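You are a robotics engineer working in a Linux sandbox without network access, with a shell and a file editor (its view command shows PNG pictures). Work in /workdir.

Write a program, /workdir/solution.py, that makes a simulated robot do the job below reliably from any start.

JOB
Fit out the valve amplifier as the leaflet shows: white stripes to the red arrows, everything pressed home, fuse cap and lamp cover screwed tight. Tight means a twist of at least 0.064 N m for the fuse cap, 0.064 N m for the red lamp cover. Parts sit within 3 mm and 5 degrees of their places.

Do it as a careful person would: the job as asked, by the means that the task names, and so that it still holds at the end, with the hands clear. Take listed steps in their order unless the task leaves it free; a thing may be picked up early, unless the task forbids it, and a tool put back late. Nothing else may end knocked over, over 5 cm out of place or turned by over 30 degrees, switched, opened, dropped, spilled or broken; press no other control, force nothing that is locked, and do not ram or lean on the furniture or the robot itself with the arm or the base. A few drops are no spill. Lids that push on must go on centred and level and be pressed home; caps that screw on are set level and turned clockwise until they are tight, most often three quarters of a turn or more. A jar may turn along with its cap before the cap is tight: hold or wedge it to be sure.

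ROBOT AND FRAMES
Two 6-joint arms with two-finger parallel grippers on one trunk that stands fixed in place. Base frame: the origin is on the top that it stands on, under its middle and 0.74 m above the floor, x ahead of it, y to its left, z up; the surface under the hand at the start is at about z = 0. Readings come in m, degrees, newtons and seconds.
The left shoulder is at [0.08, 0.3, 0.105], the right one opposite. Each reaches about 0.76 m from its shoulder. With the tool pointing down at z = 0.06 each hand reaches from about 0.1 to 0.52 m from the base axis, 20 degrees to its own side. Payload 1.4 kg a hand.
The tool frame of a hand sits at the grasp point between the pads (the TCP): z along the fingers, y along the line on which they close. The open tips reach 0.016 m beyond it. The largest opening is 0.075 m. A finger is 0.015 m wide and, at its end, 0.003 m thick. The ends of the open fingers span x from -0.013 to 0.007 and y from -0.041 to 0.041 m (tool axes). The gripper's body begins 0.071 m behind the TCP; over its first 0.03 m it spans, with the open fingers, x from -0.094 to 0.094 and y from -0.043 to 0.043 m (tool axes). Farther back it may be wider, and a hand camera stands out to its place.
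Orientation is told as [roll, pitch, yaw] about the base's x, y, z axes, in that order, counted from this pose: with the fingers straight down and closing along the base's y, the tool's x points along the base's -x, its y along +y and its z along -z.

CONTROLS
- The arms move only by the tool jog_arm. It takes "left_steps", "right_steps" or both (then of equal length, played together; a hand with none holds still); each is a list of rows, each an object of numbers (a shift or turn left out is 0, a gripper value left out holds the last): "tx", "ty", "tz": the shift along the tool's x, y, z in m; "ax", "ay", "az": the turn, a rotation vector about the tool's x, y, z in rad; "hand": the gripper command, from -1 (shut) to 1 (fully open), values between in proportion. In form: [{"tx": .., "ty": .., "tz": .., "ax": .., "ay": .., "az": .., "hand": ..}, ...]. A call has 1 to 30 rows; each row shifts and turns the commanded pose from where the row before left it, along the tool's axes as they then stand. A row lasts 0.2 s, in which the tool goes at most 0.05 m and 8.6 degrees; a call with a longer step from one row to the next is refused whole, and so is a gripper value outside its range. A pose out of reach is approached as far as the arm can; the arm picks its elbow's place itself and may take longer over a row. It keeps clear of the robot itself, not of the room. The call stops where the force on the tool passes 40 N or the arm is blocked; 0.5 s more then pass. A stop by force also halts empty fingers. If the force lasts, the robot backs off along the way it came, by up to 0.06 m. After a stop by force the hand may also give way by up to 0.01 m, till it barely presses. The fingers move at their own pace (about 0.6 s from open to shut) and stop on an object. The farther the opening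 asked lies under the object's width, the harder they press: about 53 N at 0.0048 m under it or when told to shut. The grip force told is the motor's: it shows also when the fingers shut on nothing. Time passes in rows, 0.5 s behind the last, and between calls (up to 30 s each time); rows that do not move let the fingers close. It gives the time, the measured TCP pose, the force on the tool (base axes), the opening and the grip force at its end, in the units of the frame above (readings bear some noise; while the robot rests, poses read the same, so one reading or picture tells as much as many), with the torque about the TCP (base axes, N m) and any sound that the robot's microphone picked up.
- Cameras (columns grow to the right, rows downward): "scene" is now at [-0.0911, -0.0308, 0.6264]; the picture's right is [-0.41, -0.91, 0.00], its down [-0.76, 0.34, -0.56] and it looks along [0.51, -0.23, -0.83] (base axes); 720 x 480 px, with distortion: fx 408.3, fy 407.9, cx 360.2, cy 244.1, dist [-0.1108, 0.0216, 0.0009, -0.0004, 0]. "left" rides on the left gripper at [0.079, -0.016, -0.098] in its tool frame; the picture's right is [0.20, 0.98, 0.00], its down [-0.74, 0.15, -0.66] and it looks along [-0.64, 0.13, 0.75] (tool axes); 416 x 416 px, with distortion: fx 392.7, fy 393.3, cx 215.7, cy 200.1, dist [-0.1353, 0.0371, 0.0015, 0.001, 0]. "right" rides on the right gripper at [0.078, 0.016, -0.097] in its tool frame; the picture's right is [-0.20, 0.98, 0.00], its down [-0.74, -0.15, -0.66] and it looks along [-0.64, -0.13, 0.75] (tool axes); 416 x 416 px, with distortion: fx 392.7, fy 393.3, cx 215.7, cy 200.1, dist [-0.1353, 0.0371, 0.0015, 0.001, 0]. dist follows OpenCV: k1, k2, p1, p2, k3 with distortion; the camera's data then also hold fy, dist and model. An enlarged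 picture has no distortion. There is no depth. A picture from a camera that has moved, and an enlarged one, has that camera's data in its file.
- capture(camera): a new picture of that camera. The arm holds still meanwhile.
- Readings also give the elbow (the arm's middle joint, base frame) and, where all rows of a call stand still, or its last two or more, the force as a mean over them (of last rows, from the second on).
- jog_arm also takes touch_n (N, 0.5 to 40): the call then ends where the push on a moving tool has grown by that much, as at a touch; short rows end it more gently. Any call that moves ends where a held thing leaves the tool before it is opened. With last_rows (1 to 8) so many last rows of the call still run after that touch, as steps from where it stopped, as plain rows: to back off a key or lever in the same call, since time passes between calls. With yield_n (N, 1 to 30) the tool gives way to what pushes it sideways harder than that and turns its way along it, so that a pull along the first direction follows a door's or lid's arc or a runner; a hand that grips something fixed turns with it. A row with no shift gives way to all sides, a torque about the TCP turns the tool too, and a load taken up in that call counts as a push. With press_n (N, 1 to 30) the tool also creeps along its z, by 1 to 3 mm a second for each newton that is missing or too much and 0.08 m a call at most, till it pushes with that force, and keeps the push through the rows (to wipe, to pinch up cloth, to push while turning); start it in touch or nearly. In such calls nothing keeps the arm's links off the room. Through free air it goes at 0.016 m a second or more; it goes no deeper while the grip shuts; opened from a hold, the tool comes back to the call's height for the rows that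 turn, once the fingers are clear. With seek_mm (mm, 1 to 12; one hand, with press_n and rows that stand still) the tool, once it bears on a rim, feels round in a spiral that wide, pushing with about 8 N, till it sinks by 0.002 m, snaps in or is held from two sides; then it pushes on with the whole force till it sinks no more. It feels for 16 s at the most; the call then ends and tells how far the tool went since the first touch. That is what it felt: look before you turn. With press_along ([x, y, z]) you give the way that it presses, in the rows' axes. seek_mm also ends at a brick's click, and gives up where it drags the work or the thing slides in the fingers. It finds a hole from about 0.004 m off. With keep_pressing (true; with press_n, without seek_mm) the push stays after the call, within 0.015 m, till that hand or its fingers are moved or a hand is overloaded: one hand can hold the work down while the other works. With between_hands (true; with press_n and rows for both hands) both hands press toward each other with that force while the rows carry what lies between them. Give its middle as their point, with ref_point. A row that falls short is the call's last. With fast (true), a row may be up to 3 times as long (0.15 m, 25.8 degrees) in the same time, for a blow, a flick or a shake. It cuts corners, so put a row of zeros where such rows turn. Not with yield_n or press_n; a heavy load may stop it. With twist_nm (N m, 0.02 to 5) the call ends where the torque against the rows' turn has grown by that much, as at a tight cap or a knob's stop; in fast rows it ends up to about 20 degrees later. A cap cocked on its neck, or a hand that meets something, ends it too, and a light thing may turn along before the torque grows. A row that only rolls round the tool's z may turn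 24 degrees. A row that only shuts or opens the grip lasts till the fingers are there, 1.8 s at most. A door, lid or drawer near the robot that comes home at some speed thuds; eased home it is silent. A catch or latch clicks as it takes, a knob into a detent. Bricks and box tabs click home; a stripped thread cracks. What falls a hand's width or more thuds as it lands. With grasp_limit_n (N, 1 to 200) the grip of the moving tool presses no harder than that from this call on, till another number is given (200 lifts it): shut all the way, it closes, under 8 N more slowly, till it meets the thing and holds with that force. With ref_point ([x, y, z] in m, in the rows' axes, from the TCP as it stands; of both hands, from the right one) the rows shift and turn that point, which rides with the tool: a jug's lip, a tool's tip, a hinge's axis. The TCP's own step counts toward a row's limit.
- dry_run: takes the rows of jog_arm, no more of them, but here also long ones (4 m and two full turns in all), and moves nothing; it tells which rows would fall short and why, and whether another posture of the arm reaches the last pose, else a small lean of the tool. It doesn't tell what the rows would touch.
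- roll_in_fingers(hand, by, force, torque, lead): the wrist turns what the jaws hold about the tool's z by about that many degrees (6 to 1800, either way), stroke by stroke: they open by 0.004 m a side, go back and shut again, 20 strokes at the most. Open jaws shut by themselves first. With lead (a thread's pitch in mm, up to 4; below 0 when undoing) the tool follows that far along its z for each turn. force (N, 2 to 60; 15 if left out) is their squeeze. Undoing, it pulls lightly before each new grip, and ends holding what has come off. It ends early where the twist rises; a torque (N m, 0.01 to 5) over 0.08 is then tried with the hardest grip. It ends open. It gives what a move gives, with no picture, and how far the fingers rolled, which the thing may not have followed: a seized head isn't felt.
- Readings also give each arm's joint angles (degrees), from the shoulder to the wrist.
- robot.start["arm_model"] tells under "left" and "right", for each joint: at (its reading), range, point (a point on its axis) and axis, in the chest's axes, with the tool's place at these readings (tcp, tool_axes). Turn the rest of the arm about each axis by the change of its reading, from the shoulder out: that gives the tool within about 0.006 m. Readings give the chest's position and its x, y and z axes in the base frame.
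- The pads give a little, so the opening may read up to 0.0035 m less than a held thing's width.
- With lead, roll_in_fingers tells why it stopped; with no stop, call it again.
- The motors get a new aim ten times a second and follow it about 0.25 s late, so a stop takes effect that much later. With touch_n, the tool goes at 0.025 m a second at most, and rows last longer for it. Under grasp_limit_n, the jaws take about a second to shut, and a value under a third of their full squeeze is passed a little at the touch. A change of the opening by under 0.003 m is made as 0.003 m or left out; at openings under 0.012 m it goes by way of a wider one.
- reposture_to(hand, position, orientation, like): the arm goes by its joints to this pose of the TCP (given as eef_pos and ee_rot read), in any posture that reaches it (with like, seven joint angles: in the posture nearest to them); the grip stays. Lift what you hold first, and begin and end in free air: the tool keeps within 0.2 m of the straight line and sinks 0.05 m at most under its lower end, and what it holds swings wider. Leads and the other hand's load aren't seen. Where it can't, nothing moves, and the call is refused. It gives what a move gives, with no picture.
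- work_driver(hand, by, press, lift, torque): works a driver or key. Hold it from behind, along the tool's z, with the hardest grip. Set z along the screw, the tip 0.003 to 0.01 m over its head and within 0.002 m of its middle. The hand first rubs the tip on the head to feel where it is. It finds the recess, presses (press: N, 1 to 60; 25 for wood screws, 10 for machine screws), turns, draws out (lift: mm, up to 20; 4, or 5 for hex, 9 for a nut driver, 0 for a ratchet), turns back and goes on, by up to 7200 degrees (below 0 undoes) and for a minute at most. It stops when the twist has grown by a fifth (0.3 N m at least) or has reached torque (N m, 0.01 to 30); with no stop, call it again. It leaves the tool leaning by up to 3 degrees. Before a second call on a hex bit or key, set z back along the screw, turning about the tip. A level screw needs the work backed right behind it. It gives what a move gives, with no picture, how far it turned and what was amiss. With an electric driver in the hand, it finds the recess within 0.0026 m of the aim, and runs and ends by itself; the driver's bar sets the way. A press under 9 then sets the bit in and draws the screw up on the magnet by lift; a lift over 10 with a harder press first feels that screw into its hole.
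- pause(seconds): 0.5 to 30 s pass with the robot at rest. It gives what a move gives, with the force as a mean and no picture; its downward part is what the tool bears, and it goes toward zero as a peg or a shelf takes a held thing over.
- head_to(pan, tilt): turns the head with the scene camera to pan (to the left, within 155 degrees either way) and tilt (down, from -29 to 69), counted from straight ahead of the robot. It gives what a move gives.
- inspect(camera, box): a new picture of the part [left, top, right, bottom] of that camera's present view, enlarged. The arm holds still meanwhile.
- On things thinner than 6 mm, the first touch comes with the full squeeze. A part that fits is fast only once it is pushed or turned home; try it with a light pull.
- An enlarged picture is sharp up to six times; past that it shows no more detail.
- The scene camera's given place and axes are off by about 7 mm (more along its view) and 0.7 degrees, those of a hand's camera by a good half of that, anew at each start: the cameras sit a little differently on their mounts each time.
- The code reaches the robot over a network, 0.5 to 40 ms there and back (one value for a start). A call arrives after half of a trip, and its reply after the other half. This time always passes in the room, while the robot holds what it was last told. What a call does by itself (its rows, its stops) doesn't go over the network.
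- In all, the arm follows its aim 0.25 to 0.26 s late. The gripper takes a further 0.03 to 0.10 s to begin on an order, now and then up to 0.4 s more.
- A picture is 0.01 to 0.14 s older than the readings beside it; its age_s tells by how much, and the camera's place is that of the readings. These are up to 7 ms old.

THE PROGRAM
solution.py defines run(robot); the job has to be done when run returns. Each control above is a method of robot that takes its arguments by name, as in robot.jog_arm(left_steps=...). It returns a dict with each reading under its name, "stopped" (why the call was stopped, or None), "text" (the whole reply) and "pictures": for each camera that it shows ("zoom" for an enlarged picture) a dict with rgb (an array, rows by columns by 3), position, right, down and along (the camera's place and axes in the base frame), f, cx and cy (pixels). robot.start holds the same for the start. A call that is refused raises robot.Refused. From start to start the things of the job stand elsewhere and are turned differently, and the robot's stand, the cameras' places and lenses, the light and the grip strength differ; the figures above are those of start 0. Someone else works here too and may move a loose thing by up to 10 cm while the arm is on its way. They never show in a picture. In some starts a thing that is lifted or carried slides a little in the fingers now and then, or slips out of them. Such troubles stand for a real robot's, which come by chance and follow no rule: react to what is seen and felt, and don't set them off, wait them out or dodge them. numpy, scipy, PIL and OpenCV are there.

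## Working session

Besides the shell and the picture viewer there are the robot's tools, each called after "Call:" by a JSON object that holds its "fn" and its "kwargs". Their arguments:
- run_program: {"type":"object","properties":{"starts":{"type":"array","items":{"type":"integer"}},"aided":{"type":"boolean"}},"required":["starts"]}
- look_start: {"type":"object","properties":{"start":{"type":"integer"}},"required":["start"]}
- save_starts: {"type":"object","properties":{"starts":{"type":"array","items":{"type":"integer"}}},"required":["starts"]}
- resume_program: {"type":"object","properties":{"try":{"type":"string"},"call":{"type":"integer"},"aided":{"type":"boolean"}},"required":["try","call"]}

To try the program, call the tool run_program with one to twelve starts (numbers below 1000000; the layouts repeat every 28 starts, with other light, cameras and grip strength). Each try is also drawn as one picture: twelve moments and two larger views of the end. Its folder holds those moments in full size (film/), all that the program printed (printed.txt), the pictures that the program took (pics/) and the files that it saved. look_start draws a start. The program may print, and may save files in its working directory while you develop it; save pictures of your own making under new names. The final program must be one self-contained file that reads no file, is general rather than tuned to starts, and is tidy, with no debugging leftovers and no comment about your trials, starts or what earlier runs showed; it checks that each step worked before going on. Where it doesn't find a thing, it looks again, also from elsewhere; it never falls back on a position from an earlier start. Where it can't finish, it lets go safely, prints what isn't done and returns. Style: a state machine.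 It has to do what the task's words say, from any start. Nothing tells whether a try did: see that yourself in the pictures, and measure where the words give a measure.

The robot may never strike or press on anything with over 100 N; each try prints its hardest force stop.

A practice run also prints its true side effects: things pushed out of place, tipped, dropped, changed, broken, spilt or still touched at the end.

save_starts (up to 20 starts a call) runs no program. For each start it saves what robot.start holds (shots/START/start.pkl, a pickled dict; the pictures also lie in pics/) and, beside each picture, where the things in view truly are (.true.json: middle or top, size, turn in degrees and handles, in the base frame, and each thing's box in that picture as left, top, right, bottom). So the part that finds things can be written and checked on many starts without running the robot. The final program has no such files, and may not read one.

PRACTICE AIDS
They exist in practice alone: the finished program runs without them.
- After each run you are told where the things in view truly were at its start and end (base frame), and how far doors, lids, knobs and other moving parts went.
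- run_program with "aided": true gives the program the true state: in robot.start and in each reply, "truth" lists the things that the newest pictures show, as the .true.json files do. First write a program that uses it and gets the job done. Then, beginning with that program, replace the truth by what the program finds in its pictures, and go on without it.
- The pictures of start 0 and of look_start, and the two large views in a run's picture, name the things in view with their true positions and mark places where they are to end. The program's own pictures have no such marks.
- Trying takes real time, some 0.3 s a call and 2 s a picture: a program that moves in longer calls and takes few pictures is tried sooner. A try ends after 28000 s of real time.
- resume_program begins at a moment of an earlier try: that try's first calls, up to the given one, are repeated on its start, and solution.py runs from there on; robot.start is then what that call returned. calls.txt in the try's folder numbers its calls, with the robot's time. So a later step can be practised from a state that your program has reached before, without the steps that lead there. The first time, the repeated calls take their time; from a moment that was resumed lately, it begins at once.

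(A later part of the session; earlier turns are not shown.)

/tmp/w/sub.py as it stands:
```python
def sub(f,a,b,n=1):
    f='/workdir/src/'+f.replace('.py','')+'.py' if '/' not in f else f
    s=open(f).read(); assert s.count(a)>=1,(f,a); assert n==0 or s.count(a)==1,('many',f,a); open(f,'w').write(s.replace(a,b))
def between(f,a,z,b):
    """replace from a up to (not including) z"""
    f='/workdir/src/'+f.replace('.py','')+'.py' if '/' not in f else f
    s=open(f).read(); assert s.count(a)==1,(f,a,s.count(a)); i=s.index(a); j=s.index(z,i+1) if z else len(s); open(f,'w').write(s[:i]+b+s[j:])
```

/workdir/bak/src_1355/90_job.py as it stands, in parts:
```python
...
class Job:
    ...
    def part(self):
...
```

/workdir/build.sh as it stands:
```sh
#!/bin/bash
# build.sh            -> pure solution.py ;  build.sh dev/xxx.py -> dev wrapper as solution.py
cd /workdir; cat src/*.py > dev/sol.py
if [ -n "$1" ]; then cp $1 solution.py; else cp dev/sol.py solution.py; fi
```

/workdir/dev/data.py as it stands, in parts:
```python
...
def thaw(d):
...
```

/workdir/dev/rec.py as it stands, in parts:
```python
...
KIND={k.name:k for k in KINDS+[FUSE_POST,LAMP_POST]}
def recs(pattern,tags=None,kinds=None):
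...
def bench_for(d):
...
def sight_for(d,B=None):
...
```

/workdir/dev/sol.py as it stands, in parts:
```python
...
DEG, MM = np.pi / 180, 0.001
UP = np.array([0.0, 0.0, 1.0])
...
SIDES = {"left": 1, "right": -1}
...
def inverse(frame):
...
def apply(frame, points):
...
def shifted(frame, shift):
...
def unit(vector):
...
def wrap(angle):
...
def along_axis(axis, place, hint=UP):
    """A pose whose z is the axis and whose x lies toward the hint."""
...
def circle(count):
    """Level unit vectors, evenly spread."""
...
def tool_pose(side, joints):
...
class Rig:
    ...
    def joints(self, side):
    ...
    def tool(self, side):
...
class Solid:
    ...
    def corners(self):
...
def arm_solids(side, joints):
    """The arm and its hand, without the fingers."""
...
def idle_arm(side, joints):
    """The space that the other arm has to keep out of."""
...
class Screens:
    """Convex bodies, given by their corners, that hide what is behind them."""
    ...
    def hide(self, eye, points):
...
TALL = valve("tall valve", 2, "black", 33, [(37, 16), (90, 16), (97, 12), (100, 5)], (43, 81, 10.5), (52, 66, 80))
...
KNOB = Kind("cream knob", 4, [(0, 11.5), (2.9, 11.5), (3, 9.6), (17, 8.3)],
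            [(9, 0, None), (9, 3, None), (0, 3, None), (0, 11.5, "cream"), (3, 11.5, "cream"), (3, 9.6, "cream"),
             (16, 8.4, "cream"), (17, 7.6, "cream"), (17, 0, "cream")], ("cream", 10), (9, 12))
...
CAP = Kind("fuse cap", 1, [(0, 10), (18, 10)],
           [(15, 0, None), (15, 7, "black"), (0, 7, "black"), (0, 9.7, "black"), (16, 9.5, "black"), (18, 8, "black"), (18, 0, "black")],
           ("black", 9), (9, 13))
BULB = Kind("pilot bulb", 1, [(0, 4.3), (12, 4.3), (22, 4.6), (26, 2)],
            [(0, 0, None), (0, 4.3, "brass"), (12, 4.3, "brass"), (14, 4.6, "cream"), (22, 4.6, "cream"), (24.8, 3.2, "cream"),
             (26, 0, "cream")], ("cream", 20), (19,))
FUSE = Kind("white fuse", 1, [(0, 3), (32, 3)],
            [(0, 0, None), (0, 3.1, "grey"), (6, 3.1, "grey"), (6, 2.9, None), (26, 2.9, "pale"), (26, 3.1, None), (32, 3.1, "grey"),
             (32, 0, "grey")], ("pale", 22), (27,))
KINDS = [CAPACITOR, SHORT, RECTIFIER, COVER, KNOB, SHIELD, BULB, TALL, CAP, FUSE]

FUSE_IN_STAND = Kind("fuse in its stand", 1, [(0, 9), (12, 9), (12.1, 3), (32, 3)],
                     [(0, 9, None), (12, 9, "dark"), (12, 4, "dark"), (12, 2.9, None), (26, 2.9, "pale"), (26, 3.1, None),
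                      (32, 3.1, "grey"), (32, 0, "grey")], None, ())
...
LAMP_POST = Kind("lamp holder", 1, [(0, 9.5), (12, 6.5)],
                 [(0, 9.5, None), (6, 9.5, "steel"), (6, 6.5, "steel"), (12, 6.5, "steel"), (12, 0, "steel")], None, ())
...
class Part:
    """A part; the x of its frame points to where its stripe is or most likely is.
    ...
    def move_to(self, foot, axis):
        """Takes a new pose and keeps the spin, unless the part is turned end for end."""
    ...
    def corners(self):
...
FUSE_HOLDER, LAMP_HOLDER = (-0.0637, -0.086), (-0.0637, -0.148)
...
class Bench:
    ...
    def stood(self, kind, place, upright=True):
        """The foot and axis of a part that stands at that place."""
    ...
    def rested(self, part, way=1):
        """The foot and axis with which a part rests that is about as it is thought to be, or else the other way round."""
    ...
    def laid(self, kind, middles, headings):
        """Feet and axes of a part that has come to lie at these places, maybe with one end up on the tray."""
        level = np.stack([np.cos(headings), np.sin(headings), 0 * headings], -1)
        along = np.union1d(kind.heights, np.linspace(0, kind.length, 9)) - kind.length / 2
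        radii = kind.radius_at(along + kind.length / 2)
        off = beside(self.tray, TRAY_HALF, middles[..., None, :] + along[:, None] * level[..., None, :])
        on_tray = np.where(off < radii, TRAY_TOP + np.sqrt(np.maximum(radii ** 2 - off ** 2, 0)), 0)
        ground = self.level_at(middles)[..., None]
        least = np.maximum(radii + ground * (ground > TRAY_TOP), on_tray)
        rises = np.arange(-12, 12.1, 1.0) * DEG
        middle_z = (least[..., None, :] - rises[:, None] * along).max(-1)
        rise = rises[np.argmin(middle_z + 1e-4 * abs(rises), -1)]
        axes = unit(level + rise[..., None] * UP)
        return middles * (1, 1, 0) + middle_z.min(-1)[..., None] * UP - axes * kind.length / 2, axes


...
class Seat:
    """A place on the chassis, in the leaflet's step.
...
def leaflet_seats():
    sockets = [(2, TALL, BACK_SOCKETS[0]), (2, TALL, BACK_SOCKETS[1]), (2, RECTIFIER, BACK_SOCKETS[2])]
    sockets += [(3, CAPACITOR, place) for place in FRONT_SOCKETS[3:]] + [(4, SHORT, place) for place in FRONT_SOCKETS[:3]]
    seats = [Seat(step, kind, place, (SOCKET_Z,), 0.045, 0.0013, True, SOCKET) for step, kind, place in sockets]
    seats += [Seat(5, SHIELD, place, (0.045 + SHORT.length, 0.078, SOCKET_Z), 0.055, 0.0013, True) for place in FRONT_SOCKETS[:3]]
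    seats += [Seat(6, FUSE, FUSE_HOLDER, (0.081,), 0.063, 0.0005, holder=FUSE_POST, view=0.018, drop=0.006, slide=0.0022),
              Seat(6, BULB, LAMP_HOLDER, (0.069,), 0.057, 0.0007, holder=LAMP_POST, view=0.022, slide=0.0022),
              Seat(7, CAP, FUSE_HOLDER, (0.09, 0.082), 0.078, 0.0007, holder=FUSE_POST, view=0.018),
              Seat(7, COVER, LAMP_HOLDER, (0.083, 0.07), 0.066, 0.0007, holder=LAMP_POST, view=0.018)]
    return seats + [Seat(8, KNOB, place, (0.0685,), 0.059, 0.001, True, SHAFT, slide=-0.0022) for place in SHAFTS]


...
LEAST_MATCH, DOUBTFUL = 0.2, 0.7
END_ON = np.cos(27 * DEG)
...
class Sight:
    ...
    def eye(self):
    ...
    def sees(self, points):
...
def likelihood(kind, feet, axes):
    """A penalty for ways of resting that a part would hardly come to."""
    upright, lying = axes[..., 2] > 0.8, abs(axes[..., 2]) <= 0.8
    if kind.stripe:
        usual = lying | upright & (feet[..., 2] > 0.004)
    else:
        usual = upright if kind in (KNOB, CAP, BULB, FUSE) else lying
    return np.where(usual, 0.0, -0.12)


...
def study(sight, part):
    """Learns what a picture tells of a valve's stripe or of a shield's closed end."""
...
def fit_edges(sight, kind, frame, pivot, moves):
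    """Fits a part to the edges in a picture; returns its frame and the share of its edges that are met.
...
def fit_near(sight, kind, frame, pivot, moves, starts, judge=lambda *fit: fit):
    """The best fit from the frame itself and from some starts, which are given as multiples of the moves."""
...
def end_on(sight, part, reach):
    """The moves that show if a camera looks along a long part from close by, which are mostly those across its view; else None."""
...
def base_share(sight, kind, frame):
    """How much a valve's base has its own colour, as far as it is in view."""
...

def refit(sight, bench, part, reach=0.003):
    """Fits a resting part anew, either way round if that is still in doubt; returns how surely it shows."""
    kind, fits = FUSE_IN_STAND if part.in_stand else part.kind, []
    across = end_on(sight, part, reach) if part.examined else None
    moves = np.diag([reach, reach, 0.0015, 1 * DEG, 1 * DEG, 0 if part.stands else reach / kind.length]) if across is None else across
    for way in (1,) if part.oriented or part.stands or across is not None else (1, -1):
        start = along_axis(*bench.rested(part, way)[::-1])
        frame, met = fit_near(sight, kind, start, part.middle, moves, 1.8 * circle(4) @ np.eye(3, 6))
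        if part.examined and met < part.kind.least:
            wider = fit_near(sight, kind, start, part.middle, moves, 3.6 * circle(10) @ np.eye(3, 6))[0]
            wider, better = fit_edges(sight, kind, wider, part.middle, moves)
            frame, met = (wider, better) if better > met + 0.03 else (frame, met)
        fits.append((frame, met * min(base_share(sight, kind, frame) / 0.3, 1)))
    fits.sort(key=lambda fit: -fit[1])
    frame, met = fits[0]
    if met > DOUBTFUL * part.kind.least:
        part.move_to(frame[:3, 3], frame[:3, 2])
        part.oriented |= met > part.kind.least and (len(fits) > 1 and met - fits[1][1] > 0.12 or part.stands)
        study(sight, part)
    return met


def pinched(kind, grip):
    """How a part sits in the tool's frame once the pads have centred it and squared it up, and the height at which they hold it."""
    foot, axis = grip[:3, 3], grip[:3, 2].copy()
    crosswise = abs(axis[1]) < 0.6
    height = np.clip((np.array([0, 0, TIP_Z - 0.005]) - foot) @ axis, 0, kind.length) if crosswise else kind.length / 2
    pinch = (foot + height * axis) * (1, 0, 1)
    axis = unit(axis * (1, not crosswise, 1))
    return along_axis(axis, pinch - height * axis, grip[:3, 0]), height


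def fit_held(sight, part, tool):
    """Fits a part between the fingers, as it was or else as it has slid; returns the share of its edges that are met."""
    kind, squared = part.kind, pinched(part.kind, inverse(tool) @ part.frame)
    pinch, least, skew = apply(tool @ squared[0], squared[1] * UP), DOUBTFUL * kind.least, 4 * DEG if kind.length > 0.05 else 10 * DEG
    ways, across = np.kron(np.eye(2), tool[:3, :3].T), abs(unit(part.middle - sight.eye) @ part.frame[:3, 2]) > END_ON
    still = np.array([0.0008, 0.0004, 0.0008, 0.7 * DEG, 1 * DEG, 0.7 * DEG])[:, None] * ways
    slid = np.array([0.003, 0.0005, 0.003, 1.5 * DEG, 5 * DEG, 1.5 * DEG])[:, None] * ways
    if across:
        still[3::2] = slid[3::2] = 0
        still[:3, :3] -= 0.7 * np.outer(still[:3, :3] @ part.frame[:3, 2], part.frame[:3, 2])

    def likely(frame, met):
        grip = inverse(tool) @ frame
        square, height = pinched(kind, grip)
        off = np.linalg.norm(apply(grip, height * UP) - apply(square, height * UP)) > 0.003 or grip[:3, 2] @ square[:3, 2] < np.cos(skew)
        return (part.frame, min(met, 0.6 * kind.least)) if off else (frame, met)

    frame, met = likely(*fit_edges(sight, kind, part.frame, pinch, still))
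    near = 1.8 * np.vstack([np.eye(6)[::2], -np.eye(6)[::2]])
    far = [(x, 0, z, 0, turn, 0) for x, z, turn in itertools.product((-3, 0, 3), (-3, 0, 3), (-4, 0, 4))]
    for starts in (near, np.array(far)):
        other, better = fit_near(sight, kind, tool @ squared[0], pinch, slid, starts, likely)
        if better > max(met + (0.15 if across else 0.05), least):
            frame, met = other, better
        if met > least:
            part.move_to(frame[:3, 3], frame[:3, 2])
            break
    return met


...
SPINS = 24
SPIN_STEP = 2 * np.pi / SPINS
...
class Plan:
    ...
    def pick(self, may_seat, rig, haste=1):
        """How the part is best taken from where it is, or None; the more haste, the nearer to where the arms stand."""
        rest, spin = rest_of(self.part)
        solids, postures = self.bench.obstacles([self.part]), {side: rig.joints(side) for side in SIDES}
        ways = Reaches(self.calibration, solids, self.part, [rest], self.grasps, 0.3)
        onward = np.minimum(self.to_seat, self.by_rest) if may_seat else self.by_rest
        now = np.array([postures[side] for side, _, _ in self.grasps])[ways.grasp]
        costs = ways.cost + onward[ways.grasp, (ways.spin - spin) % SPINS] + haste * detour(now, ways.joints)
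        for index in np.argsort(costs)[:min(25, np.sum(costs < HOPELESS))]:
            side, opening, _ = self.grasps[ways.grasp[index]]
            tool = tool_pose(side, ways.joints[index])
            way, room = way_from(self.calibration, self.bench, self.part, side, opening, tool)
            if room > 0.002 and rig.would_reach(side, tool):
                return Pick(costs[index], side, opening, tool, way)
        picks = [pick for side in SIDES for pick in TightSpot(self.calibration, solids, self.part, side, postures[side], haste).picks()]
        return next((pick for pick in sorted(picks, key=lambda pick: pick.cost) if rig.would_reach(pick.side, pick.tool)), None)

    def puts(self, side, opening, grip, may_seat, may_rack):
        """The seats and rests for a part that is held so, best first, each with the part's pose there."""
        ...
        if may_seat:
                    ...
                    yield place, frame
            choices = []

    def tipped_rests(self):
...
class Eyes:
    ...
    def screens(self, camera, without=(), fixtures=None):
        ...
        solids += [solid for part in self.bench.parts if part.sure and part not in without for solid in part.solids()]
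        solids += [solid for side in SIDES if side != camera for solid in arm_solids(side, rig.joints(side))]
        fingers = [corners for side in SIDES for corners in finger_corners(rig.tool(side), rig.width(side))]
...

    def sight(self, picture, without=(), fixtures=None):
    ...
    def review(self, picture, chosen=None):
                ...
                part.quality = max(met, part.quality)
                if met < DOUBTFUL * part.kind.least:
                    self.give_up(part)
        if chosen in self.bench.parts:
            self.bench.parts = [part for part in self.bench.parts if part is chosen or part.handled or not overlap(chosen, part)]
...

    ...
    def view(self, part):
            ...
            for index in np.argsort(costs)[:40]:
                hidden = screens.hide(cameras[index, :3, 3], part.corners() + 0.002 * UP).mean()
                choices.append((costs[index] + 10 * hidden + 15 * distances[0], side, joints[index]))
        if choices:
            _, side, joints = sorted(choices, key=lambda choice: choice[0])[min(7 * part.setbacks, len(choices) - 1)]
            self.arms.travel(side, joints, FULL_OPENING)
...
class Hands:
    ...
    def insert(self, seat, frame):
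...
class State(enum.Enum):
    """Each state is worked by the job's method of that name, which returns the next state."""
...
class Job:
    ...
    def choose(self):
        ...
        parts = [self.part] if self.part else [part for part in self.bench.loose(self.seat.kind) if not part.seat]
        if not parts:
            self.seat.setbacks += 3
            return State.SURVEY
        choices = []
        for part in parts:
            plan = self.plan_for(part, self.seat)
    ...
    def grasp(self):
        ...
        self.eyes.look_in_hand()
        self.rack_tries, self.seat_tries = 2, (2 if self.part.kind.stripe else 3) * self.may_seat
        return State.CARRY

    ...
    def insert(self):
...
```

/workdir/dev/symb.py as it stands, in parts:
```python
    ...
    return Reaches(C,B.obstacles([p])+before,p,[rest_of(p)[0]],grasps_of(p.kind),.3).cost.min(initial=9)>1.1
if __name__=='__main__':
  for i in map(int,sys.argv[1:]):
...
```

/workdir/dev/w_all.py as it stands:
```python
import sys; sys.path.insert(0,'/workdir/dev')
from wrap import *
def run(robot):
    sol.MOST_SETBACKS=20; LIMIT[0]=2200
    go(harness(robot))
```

```bash
cd /tmp/w; cat > e1.py <<'EOF'
from sub import *
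# 1: survey again where only doubtful parts are known
sub('90_job','''        if not parts:
            self.seat.setbacks += 3
            return State.SURVEY
        choices = []
''','''        choices = []
''')
sub('90_job','''        if choices:
            _, self.plan''','''        if not any(part.sure for part in parts) and (not choices or self.seat.setbacks % 4 == 2):
            self.seat.setbacks += 3
            return State.SURVEY
        if choices:
            _, self.plan''')
# 2
sub('65_edges','''        fits.append((frame, met * min(base_share(sight, kind, frame) / 0.3, 1)))''','''        fits.append((frame, met * (1 if part.examined else min(base_share(sight, kind, frame) / 0.3, 1))))''')
# 3
sub('80_eyes','''for side in SIDES if side != camera for solid in arm_solids(side, rig.joints(side))]''','''for side in SIDES for solid in arm_solids(side, rig.joints(side))[:1 if side == camera else None]]''')
sub('80_eyes','''                hidden = screens.hide(cameras[index, :3, 3], part.corners() + 0.002 * UP).mean()
''','''                upper_arm = Screens([idle_arm(side, joints[index])[0].corners()])
                hidden = np.any([some.hide(cameras[index, :3, 3], part.corners() + 0.002 * UP) for some in (screens, upper_arm)], 0).mean()
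''')
# 5
sub('70_plan','''        onward = np.minimum(self.to_seat, self.by_rest) if may_seat else self.by_rest
''','''        facing = abs(wrap(np.arange(SPINS) * SPIN_STEP)) < 1.5 * SPIN_STEP
        direct = may_seat & (facing | self.part.stripe_seen | (not self.part.kind.stripe))
        onward = np.minimum(np.where(direct, self.to_seat, np.inf), self.by_rest)
''')
sub('90_job','''        self.rack_tries, self.seat_tries = 2, (2 if self.part.kind.stripe else 3) * self.may_seat
''','''        self.rack_tries, self.seat_tries = 2, (2 * self.part.stripe_seen if self.part.kind.stripe else 3) * self.may_seat
''')
# 6
sub('50_parts','''Seat(6, BULB, LAMP_HOLDER, (0.069,), 0.057, 0.0007, holder=LAMP_POST, view=0.022, slide=0.0022)''','''Seat(6, BULB, LAMP_HOLDER, (0.069,), 0.06, 0.0007, holder=LAMP_POST, view=0.022, drop=0.003, slide=0.0022)''')
# 7b
sub('50_parts','''        rises = np.arange(-12, 12.1, 1.0) * DEG
''','''        rises = np.arange(-12, 13) * DEG * (1 if kind.length > 0.03 else 0.42)
''')
EOF
python e1.py; cd /workdir; ./build.sh dev/w_all.py
cat > /tmp/w/c1.py <<'EOF'
import sys; sys.path.insert(0,'/workdir/dev')
from rec import *
rows=[]
for d in recs('02[3-8]*',['check']):
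    k=KIND[d['kind']]; p=Part(k,d['prior'].copy(),examined=True,oriented=True); B=bench_for(d); s=sight_for(d,B)
    vis=s.sees(p.corners()+.002*UP).mean()
    if vis<.6:
        q=refit(s,B,p,.002); rows.append((vis,q/k.least,d['name'],k.name))
for r in sorted(rows): print('%.2f %.2f %s %s'%r)
EOF
export OMP_NUM_THREADS=1 OPENBLAS_NUM_THREADS=1; time python /tmp/w/c1.py
```

```text
0.00 0.00 028_3#217 cream knob
0.00 0.08 028_3#218 cream knob
0.22 0.00 028_3#190 red lamp cover
0.25 0.98 028_5#044 rectifier valve
0.25 1.19 028_3#033 rectifier valve
0.25 1.20 025_1#032 rectifier valve
0.36 1.50 025_0#047 short valve
0.38 0.00 026_4#022 red lamp cover
0.50 1.17 024_21#018 cream knob
0.50 1.29 026_18#046 valve shield
0.53 1.62 024_4#008 pilot bulb
0.55 1.19 028_3#023 tall valve
0.56 1.48 026_21#002 cream knob
0.59 1.15 028_5#108 short valve
0.59 1.18 028_7#059 short valve
0.59 1.67 026_4#008 pilot bulb
0.59 1.69 025_1#006 valve shield
real	0m25.747s
user	0m24.283s
sys	0m1.055s
```

```bash
cd /tmp/w; cat > e2.py <<'EOF'
from sub import *
sub('80_eyes','''        if met < DOUBTFUL * part.kind.least:
            part.examined = False
''','''        if met < DOUBTFUL * part.kind.least and sight.sees(part.corners() + 0.002 * UP).mean() > 0.45:
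            part.examined = False
''')
between('65_edges','def refit(','def pinched(','''def refit(sight, bench, part, reach=0.003):
    """Fits a resting part anew, in each way of resting that is still in question; returns how surely it shows."""
    kind, fits = FUSE_IN_STAND if part.in_stand else part.kind, []
    across = end_on(sight, part, reach) if part.examined else None
    starts = [bench.rested(part, way) for way in ((1,) if part.oriented or part.stands or across is not None else (1, -1))]
    if kind in STANDERS and not part.handled and not part.stands:
        starts.append(bench.stood(kind, part.middle))
    for foot, axis in starts:
        start, stands = along_axis(axis, foot), abs(axis[2]) > 0.8
        moves = np.diag([reach, reach, 0.0015, 1 * DEG, 1 * DEG, 0 if stands else reach / kind.length]) if across is None else across
        frame, met = fit_near(sight, kind, start, part.middle, moves, 1.8 * circle(4) @ np.eye(3, 6))
        if (part.examined or stands > part.stands) and met < part.kind.least:
            wider = fit_near(sight, kind, start, part.middle, moves, 3.6 * circle(10) @ np.eye(3, 6))[0]
            wider, better = fit_edges(sight, kind, wider, part.middle, moves)
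            frame, met = (wider, better) if better > met + 0.03 else (frame, met)
        met *= 1 if part.examined else min(base_share(sight, kind, frame) / 0.3, 1)
        fits.append((met + 0.05 * stands, met, frame))
    fits.sort(key=lambda fit: -fit[0])
    _, met, frame = fits[0]
    if met > DOUBTFUL * part.kind.least:
        part.move_to(frame[:3, 3], frame[:3, 2])
        part.oriented |= met > part.kind.least and (len(fits) > 1 and met - fits[1][1] > 0.12 or part.stands)
        study(sight, part)
    return met


''')
sub('50_parts','''SHIELD, BULB, TALL, CAP, FUSE]
''','''SHIELD, BULB, TALL, CAP, FUSE]
STANDERS = (KNOB, CAP, BULB, FUSE)
''')
sub('60_vision','kind in (KNOB, CAP, BULB, FUSE) else','kind in STANDERS else')
EOF
python e2.py; cd /workdir; ./build.sh dev/w_all.py
cat > /tmp/w/c2.py <<'EOF'
import sys; sys.path.insert(0,'/workdir/dev')
from rec import *
for d in recs('02[3-8]*',['check'],['knob','cap','bulb','white fuse']):
    k=KIND[d['kind']]
    if k not in STANDERS: continue
    p=Part(k,d['prior'].copy())
    if p.stands: continue
    B=bench_for(d); s=sight_for(d,B); q=refit(s,B,p,.003)
    print(d['name'],k.name,'q %.2f'%q,'stands',p.stands,'truth',d['truth'] and (d['truth'][2],(p.middle-d['truth'][0])*1000))
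EOF
export OMP_NUM_THREADS=1 OPENBLAS_NUM_THREADS=1; time python /tmp/w/c2.py
```

```text
024_21#016 cream knob q 0.35 stands False truth (100, array([ 4. ,  5.4, -1.2]))
024_21#017 cream knob q 0.71 stands False truth (100, array([-2.4,  1.6,  4.7]))
024_21#018 cream knob q 0.64 stands False truth (100, array([-2.7,  2.9,  5.6]))
024_21#021 cream knob q 0.74 stands False truth (96, array([-1.3,  1.5,  0.5]))
024_21#022 cream knob q 0.85 stands False truth (96, array([-1.1,  1.7,  1. ]))
024_21#025 cream knob q 0.75 stands False truth (96, array([-1.6, -0.4,  0.3]))
024_21#026 cream knob q 0.86 stands False truth (96, array([-1.5,  0.3,  0. ]))
024_21#029 cream knob q 0.84 stands False truth (96, array([-4.9,  1.3,  0.7]))
024_21#030 cream knob q 0.81 stands False truth (96, array([-4.3,  0.4,  0.5]))
026_21#017 cream knob q 0.69 stands False truth (100, array([-7.5,  1.5,  4.6]))
026_21#018 cream knob q 0.77 stands False truth (100, array([-4. ,  1.3, -0.6]))
026_21#021 cream knob q 0.75 stands False truth (100, array([0.9, 1.6, 0. ]))
026_21#022 cream knob q 0.73 stands False truth (100, array([-3.3, -2.5,  1. ]))
026_21#025 cream knob q 0.77 stands False truth (96, array([-5.5, -0.9, -0. ]))
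026_21#026 cream knob q 0.79 stands False truth (96, array([-5.8, -1.9, -0.3]))
026_21#027 cream knob q 0.72 stands False truth (96, array([-6.2,  0.2, -1.2]))
028_3#216 cream knob q 0.78 stands True truth (0, array([-1.7, -2.1, -0.6]))
028_3#217 cream knob q 0.00 stands False truth (0, array([-1.8, -2.7,  0.8]))
028_3#218 cream knob q 0.00 stands False truth (0, array([-1.4, -3. ,  0.5]))
028_6#190 fuse cap q 0.67 stands True truth (0, array([ 0.6,  0.8, -1.7]))
real	0m11.192s
user	0m10.744s
sys	0m0.296s
```

```bash
mkdir -p /tmp/w; cd /tmp/w; cat > h1.py <<'EOF'
"""sequential replay of the in-hand looks"""
import sys; sys.path.insert(0,'/workdir/dev')
from rec import *
import sol, importlib
def legs():
    out=[]; last=None
    for f in sorted(glob.glob('/workdir/runs/02[3-8]*/m/*.pkl')):
        d=pickle.load(open(f,'rb')); d['name']=f.split('/')[3].replace('start','')+'#'+f[-7:-4]
        if d['tag']!='hand': last=None; continue
        side=d['pic']['camera']; d['tool']=tool_pose(side,d['joints'][side])
        g=inverse(d['tool'])@d['prior']
        if last is None or last['kind']!=d['kind'] or np.abs(g-inverse(last['tool'])@last['frame']).max()>2e-3: out.append([])
        out[-1].append(d); last=d
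    return out
def replay(leg,fit):
    grip=inverse(leg[0]['tool'])@leg[0]['prior']; res=[]
    for d in leg:
        d['p']=thaw(d['pic']); s=sight_for(d); del d['p']; k=KIND[d['kind']]; p=Part(k,d['tool']@grip); before=p.frame.copy()
        q=fit(s,p,d['tool'])
        if d['level'] is not None:
            ray=p.frame[:3,3]-s.eye; p.frame=shifted(p.frame,ray*np.clip((d['level']-p.frame[2,3])/ray[2],-.015,.015))
        grip=inverse(d['tool'])@p.frame
        res.append(dict(name=d['name'],kind=k.name,q=q/k.least,frame=p.frame,before=before,truth=d['truth'],tool=d['tool'],eye=s.eye,level=d['level']))
    return res
if __name__=='__main__':
    name,part=sys.argv[1],int(sys.argv[2])
    if name=='old': fit=sol.fit_held
    else:
        ns=dict(vars(sol)); exec(open(name+'.py').read(),ns); fit=ns['fit_held']
    R=[replay(l,fit) for l in legs()[part::2]]
    pickle.dump(R,open(f'{name}_{part}.pkl','wb'))
EOF
cat > h2.py <<'EOF'
import sys; sys.path.insert(0,'/workdir/dev')
from rec import *
def load(n): return {r['name']:r for k in (0,1) for leg in pickle.load(open(f'/tmp/w/{n}_{k}.pkl','rb')) for r in leg}
def errs(r):
    k=KIND[r['kind']]; c,yaw,tilt=r['truth']; m=r['frame'][:3,3]+r['frame'][:3,2]*k.length/2
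    t=np.arccos(r['frame'][2,2])/DEG
    return np.linalg.norm(m-c)*1000, abs(t-(tilt or 0))
if __name__=='__main__':
  A={n:load(n) for n in sys.argv[1:]}
  for kind in KINDS:
    for n,R in A.items():
        E=np.array([(*errs(r),r['q']) for r in R.values() if r['kind']==kind.name and r['truth'] is not None and errs(r)[0]<30])
        print(kind.name[:12].ljust(12),n.ljust(5),len(E),'pos med %.1f p90 %.1f >6: %d | tilt med %.1f p90 %.1f >6: %d | q med %.2f <.7: %d <.5: %d'%(np.median(E[:,0]),np.percentile(E[:,0],90),(E[:,0]>6).sum(),np.median(E[:,1]),np.percentile(E[:,1],90),(E[:,1]>6).sum(),np.median(E[:,2]),(E[:,2]<.7).sum(),(E[:,2]<.5).sum()))
EOF
cat > n1.py <<'EOF'
def fit_held(sight, part, tool):
    """Fits a part between the fingers: as it was, as it has slid down, or else anywhere near; returns the share of its edges that are met."""
    kind, squared = part.kind, pinched(part.kind, inverse(tool) @ part.frame)
    pinch, least, skew = apply(tool @ squared[0], squared[1] * UP), DOUBTFUL * kind.least, 4 * DEG if kind.length > 0.05 else 10 * DEG
    pads, across = tool[:3, 1], abs(unit(part.middle - sight.eye) @ part.frame[:3, 2]) > END_ON
    down = unit(pads * pads[2] - UP)
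    ways = np.kron(np.eye(2), [np.cross(pads, down), pads, down])
    still = np.array([0.0008, 0.0004, 0.0008, 0.7 * DEG, 1 * DEG, 0.7 * DEG])[:, None] * ways
    slid = np.array([0.0012, 0.0005, 0.003, 1.5 * DEG, 2 * DEG, 1.5 * DEG])[:, None] * ways
    loose = np.array([0.003, 0.0005, 0.003, 1.5 * DEG, 5 * DEG, 1.5 * DEG])[:, None] * ways
    if across:
        still[3::2] = slid[3::2] = loose[3::2] = 0
        still[:3, :3] -= 0.7 * np.outer(still[:3, :3] @ part.frame[:3, 2], part.frame[:3, 2])

    def likely(frame, met):
        grip = inverse(tool) @ frame
        square, height = pinched(kind, grip)
        off = np.linalg.norm(apply(grip, height * UP) - apply(square, height * UP)) > 0.003 or grip[:3, 2] @ square[:3, 2] < np.cos(skew)
        return (part.frame, min(met, 0.6 * kind.least)) if off else (frame, met)

    frame, met = likely(*fit_edges(sight, kind, part.frame, pinch, still))
    near = 1.8 * np.vstack([np.eye(6)[::2], -np.eye(6)[::2]])
    far = [(x, 0, z, 0, turn, 0) for x, z, turn in itertools.product((-3, 0, 3), (-3, 0, 3), (-4, 0, 4))]
    for moves, starts, gain, enough in ((slid, np.outer((1.5, 3), np.eye(6)[2]), 0.05, 2.0), (loose, near, 0.12, least), (loose, far, 0.05, least)):
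        other, better = fit_near(sight, kind, tool @ squared[0], pinch, moves, np.array(starts), likely)
        if better > max(met + gain + 0.1 * across, least):
            frame, met = other, better
        if met > enough:
            part.move_to(frame[:3, 3], frame[:3, 2])
            break
    return met
EOF
export OMP_NUM_THREADS=1 OPENBLAS_NUM_THREADS=1; time (python h1.py old 0 & python h1.py old 1; wait); time (python h1.py n1 0 & python h1.py n1 1; wait); python h2.py old n1
```

```text
blue capacit old   162 pos med 4.0 p90 8.0 >6: 45 | tilt med 0.8 p90 1.6 >6: 0 | q med 1.46 <.7: 0 <.5: 0
blue capacit n1    162 pos med 4.0 p90 8.0 >6: 45 | tilt med 0.8 p90 1.6 >6: 0 | q med 1.44 <.7: 0 <.5: 0
short valve  old   301 pos med 2.9 p90 5.5 >6: 23 | tilt med 0.7 p90 2.2 >6: 8 | q med 1.05 <.7: 4 <.5: 1
short valve  n1    301 pos med 2.8 p90 5.1 >6: 16 | tilt med 0.6 p90 1.9 >6: 0 | q med 1.05 <.7: 2 <.5: 1
rectifier va old   58 pos med 2.0 p90 5.6 >6: 5 | tilt med 0.6 p90 1.4 >6: 0 | q med 1.30 <.7: 0 <.5: 0
rectifier va n1    58 pos med 1.9 p90 5.6 >6: 5 | tilt med 0.6 p90 1.1 >6: 0 | q med 1.29 <.7: 0 <.5: 0
red lamp cov old   67 pos med 3.5 p90 9.7 >6: 20 | tilt med 5.1 p90 19.8 >6: 32 | q med 1.23 <.7: 0 <.5: 0
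red lamp cov n1    67 pos med 3.1 p90 6.7 >6: 8 | tilt med 4.3 p90 9.8 >6: 25 | q med 1.22 <.7: 0 <.5: 0
cream knob   old   67 pos med 2.4 p90 5.0 >6: 1 | tilt med 0.5 p90 1.2 >6: 0 | q med 1.55 <.7: 0 <.5: 0
cream knob   n1    67 pos med 2.4 p90 5.0 >6: 1 | tilt med 0.5 p90 1.0 >6: 0 | q med 1.55 <.7: 0 <.5: 0
valve shield old   198 pos med 3.3 p90 6.1 >6: 22 | tilt med 0.5 p90 1.4 >6: 0 | q med 1.31 <.7: 0 <.5: 0
valve shield n1    198 pos med 3.3 p90 6.1 >6: 23 | tilt med 0.5 p90 1.3 >6: 0 | q med 1.30 <.7: 0 <.5: 0
pilot bulb   old   22 pos med 1.6 p90 3.5 >6: 0 | tilt med 2.5 p90 8.4 >6: 5 | q med 1.28 <.7: 0 <.5: 0
pilot bulb   n1    22 pos med 1.9 p90 4.7 >6: 0 | tilt med 1.5 p90 3.6 >6: 0 | q med 1.25 <.7: 0 <.5: 0
tall valve   old   127 pos med 3.1 p90 8.1 >6: 24 | tilt med 0.7 p90 1.8 >6: 2 | q med 1.11 <.7: 2 <.5: 0
tall valve   n1    127 pos med 3.0 p90 7.8 >6: 18 | tilt med 0.7 p90 1.8 >6: 0 | q med 1.11 <.7: 2 <.5: 0
fuse cap     old   22 pos med 2.5 p90 4.4 >6: 0 | tilt med 0.5 p90 1.8 >6: 2 | q med 1.38 <.7: 1 <.5: 0
fuse cap     n1    22 pos med 2.5 p90 4.4 >6: 0 | tilt med 0.5 p90 1.8 >6: 2 | q med 1.39 <.7: 1 <.5: 0
white fuse   old   25 pos med 3.1 p90 4.5 >6: 0 | tilt med 1.0 p90 7.7 >6: 8 | q med 1.28 <.7: 0 <.5: 0
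white fuse   n1    25 pos med 1.9 p90 3.0 >6: 0 | tilt med 0.5 p90 1.1 >6: 0 | q med 1.34 <.7: 0 <.5: 0
real	2m4.501s
user	3m56.051s
sys	0m0.684s

real	2m40.399s
user	5m3.461s
sys	0m0.546s
```

```bash
cd /tmp/w; cat > h3.py <<'EOF'
from h2 import *
n,kind=sys.argv[1:3]
for k in (0,1):
  for leg in pickle.load(open(f'/tmp/w/{n}_{k}.pkl','rb')):
    if kind in leg[0]['kind']:
        o=[]
        for r in leg:
            if r['truth'] is None: o.append('-'); continue
            T=lambda f:np.arccos(f[2,2])/DEG
            o.append('%.0f>%.0f/%s q%.1f e%.0f'%(T(r['before']),T(r['frame']),r['truth'][2],r['q'],errs(r)[0]))
        print(leg[0]['name'],'toolz %.0f'%(np.arccos(-leg[0]['tool'][2,2])/DEG),' | '.join(o))
EOF
python h3.py n1 cover; python h3.py n1 'fuse cap'
```

```text
025_0#158 toolz 15 102>96/96 q1.0 e2 | 102>102/101 q1.0 e3
026_4#025 toolz 31 78>79/72 q1.3 e7 | 1>2/8 q1.3 e3 | 29>27/19 q1.6 e5 | 24>25/16 q1.4 e4 | 27>28/17 q1.0 e4 | 26>27/8 q1.0 e4 | 23>24/5 q1.3 e3 | 22>22/1 q1.4 e3 | 22>22/1 q1.3 e4 | 21>21/1 q1.5 e3 | 32>32/12 q1.5 e8
027_16#004 toolz 3 102>96/95 q1.1 e4 | 102>102/102 q1.0 e3
027_16#018 toolz 41 101>96/94 q1.3 e2 | 1>0/2 q1.5 e1
027_27#003 toolz 4 101>100/95 q1.1 e1 | 101>100/94 q1.1 e4
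027_27#011 toolz 8 1>1/0 q1.4 e1 | 0>1/1 q1.4 e1
028_3#183 toolz 4 101>100/96 q1.1 e3 | 103>103/100 q1.0 e3
028_3#193 toolz 0 0>2/0 q1.3 e1 | 0>0/1 q1.4 e1
028_5#202 toolz 4 101>99/94 q1.0 e3 | 106>105/101 q1.0 e2 | 122>112/118 q1.2 e7 | 112>112/118 q1.3 e7
028_5#219 toolz 47 101>101/94 q1.2 e5 | 0>0/8 q1.2 e3
028_6#206 toolz 46 101>101/94 q1.2 e5 | 102>101/94 q1.2 e6
028_6#214 toolz 9 0>1/0 q1.3 e3 | 3>1/5 q1.5 e2
025_0#162 toolz 39 99>96/95 q1.7 e2 | 0>0/0 q1.6 e3
026_4#037 toolz 8 0>1/0 q1.4 e5 | 2>1/4 q1.5 e1
027_16#014 toolz 4 101>94/94 q1.0 e1 | 102>102/103 q1.0 e3
027_16#021 toolz 9 1>2/1 q1.3 e0 | 2>2/2 q1.5 e1
027_27#007 toolz 46 101>101/94 q1.0 e1 | 101>99/94 q1.1 e2 | 3>3/2 q0.9 e2
028_3#187 toolz 46 101>101/94 q1.1 e1 | 1>0/8 q1.2 e2 | 5>4/3 q1.2 e5
028_5#196 toolz 6 102>101/95 q0.9 e4 | 114>111/108 q1.0 e3 | 124>115/121 q1.2 e7 | 118>118/124 q1.2 e7
028_5#208 toolz 3 101>94/94 q1.1 e3 | 102>102/102 q1.0 e2 | 118>114/118 q1.3 e8 | 114>114/118 q1.2 e7
028_5#222 toolz 15 1>1/1 q1.3 e1 | 0>1/1 q1.3 e1
028_6#007 toolz 20 100>99/93 q1.3 e2 | 102>102/96 q1.3 e4
028_6#201 toolz 4 101>93/94 q1.1 e3 | 102>102/103 q1.0 e4 | 116>116/117 q1.0 e3
028_6#210 toolz 47 102>101/94 q1.2 e5 | 102>100/96 q1.1 e6 | 7>6/1 q1.2 e6
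024_4#017 toolz 8 1>1/1 q1.4 e5 | 0>0/0 q1.3 e2
026_4#014 toolz 34 3>2/1 q1.5 e5 | 1>1/2 q1.7 e3
027_12#003 toolz 8 0>1/0 q1.4 e2 | 1>1/1 q1.4 e2
028_5#190 toolz 9 1>1/0 q1.3 e1 | 1>1/1 q1.2 e2
028_6#193 toolz 15 1>1/1 q1.4 e1 | 1>0/0 q1.3 e2
024_4#014 toolz 31 1>1/1 q1.3 e4 | 0>1/1 q1.5 e4
025_0#151 toolz 48 1>2/0 q1.0 e3 | 0>2/2 q1.7 e1
026_4#017 toolz 8 0>1/1 q1.4 e4 | 0>0/1 q1.4 e3
027_15#003 toolz 8 0>1/2 q1.4 e2 | 1>1/1 q1.3 e2
028_3#177 toolz 32 0>2/2 q1.5 e3 | 0>0/0 q1.4 e1
028_5#007 toolz 32 17>17/7 q0.8 e4 | 0>0/10 q0.6 e3
```

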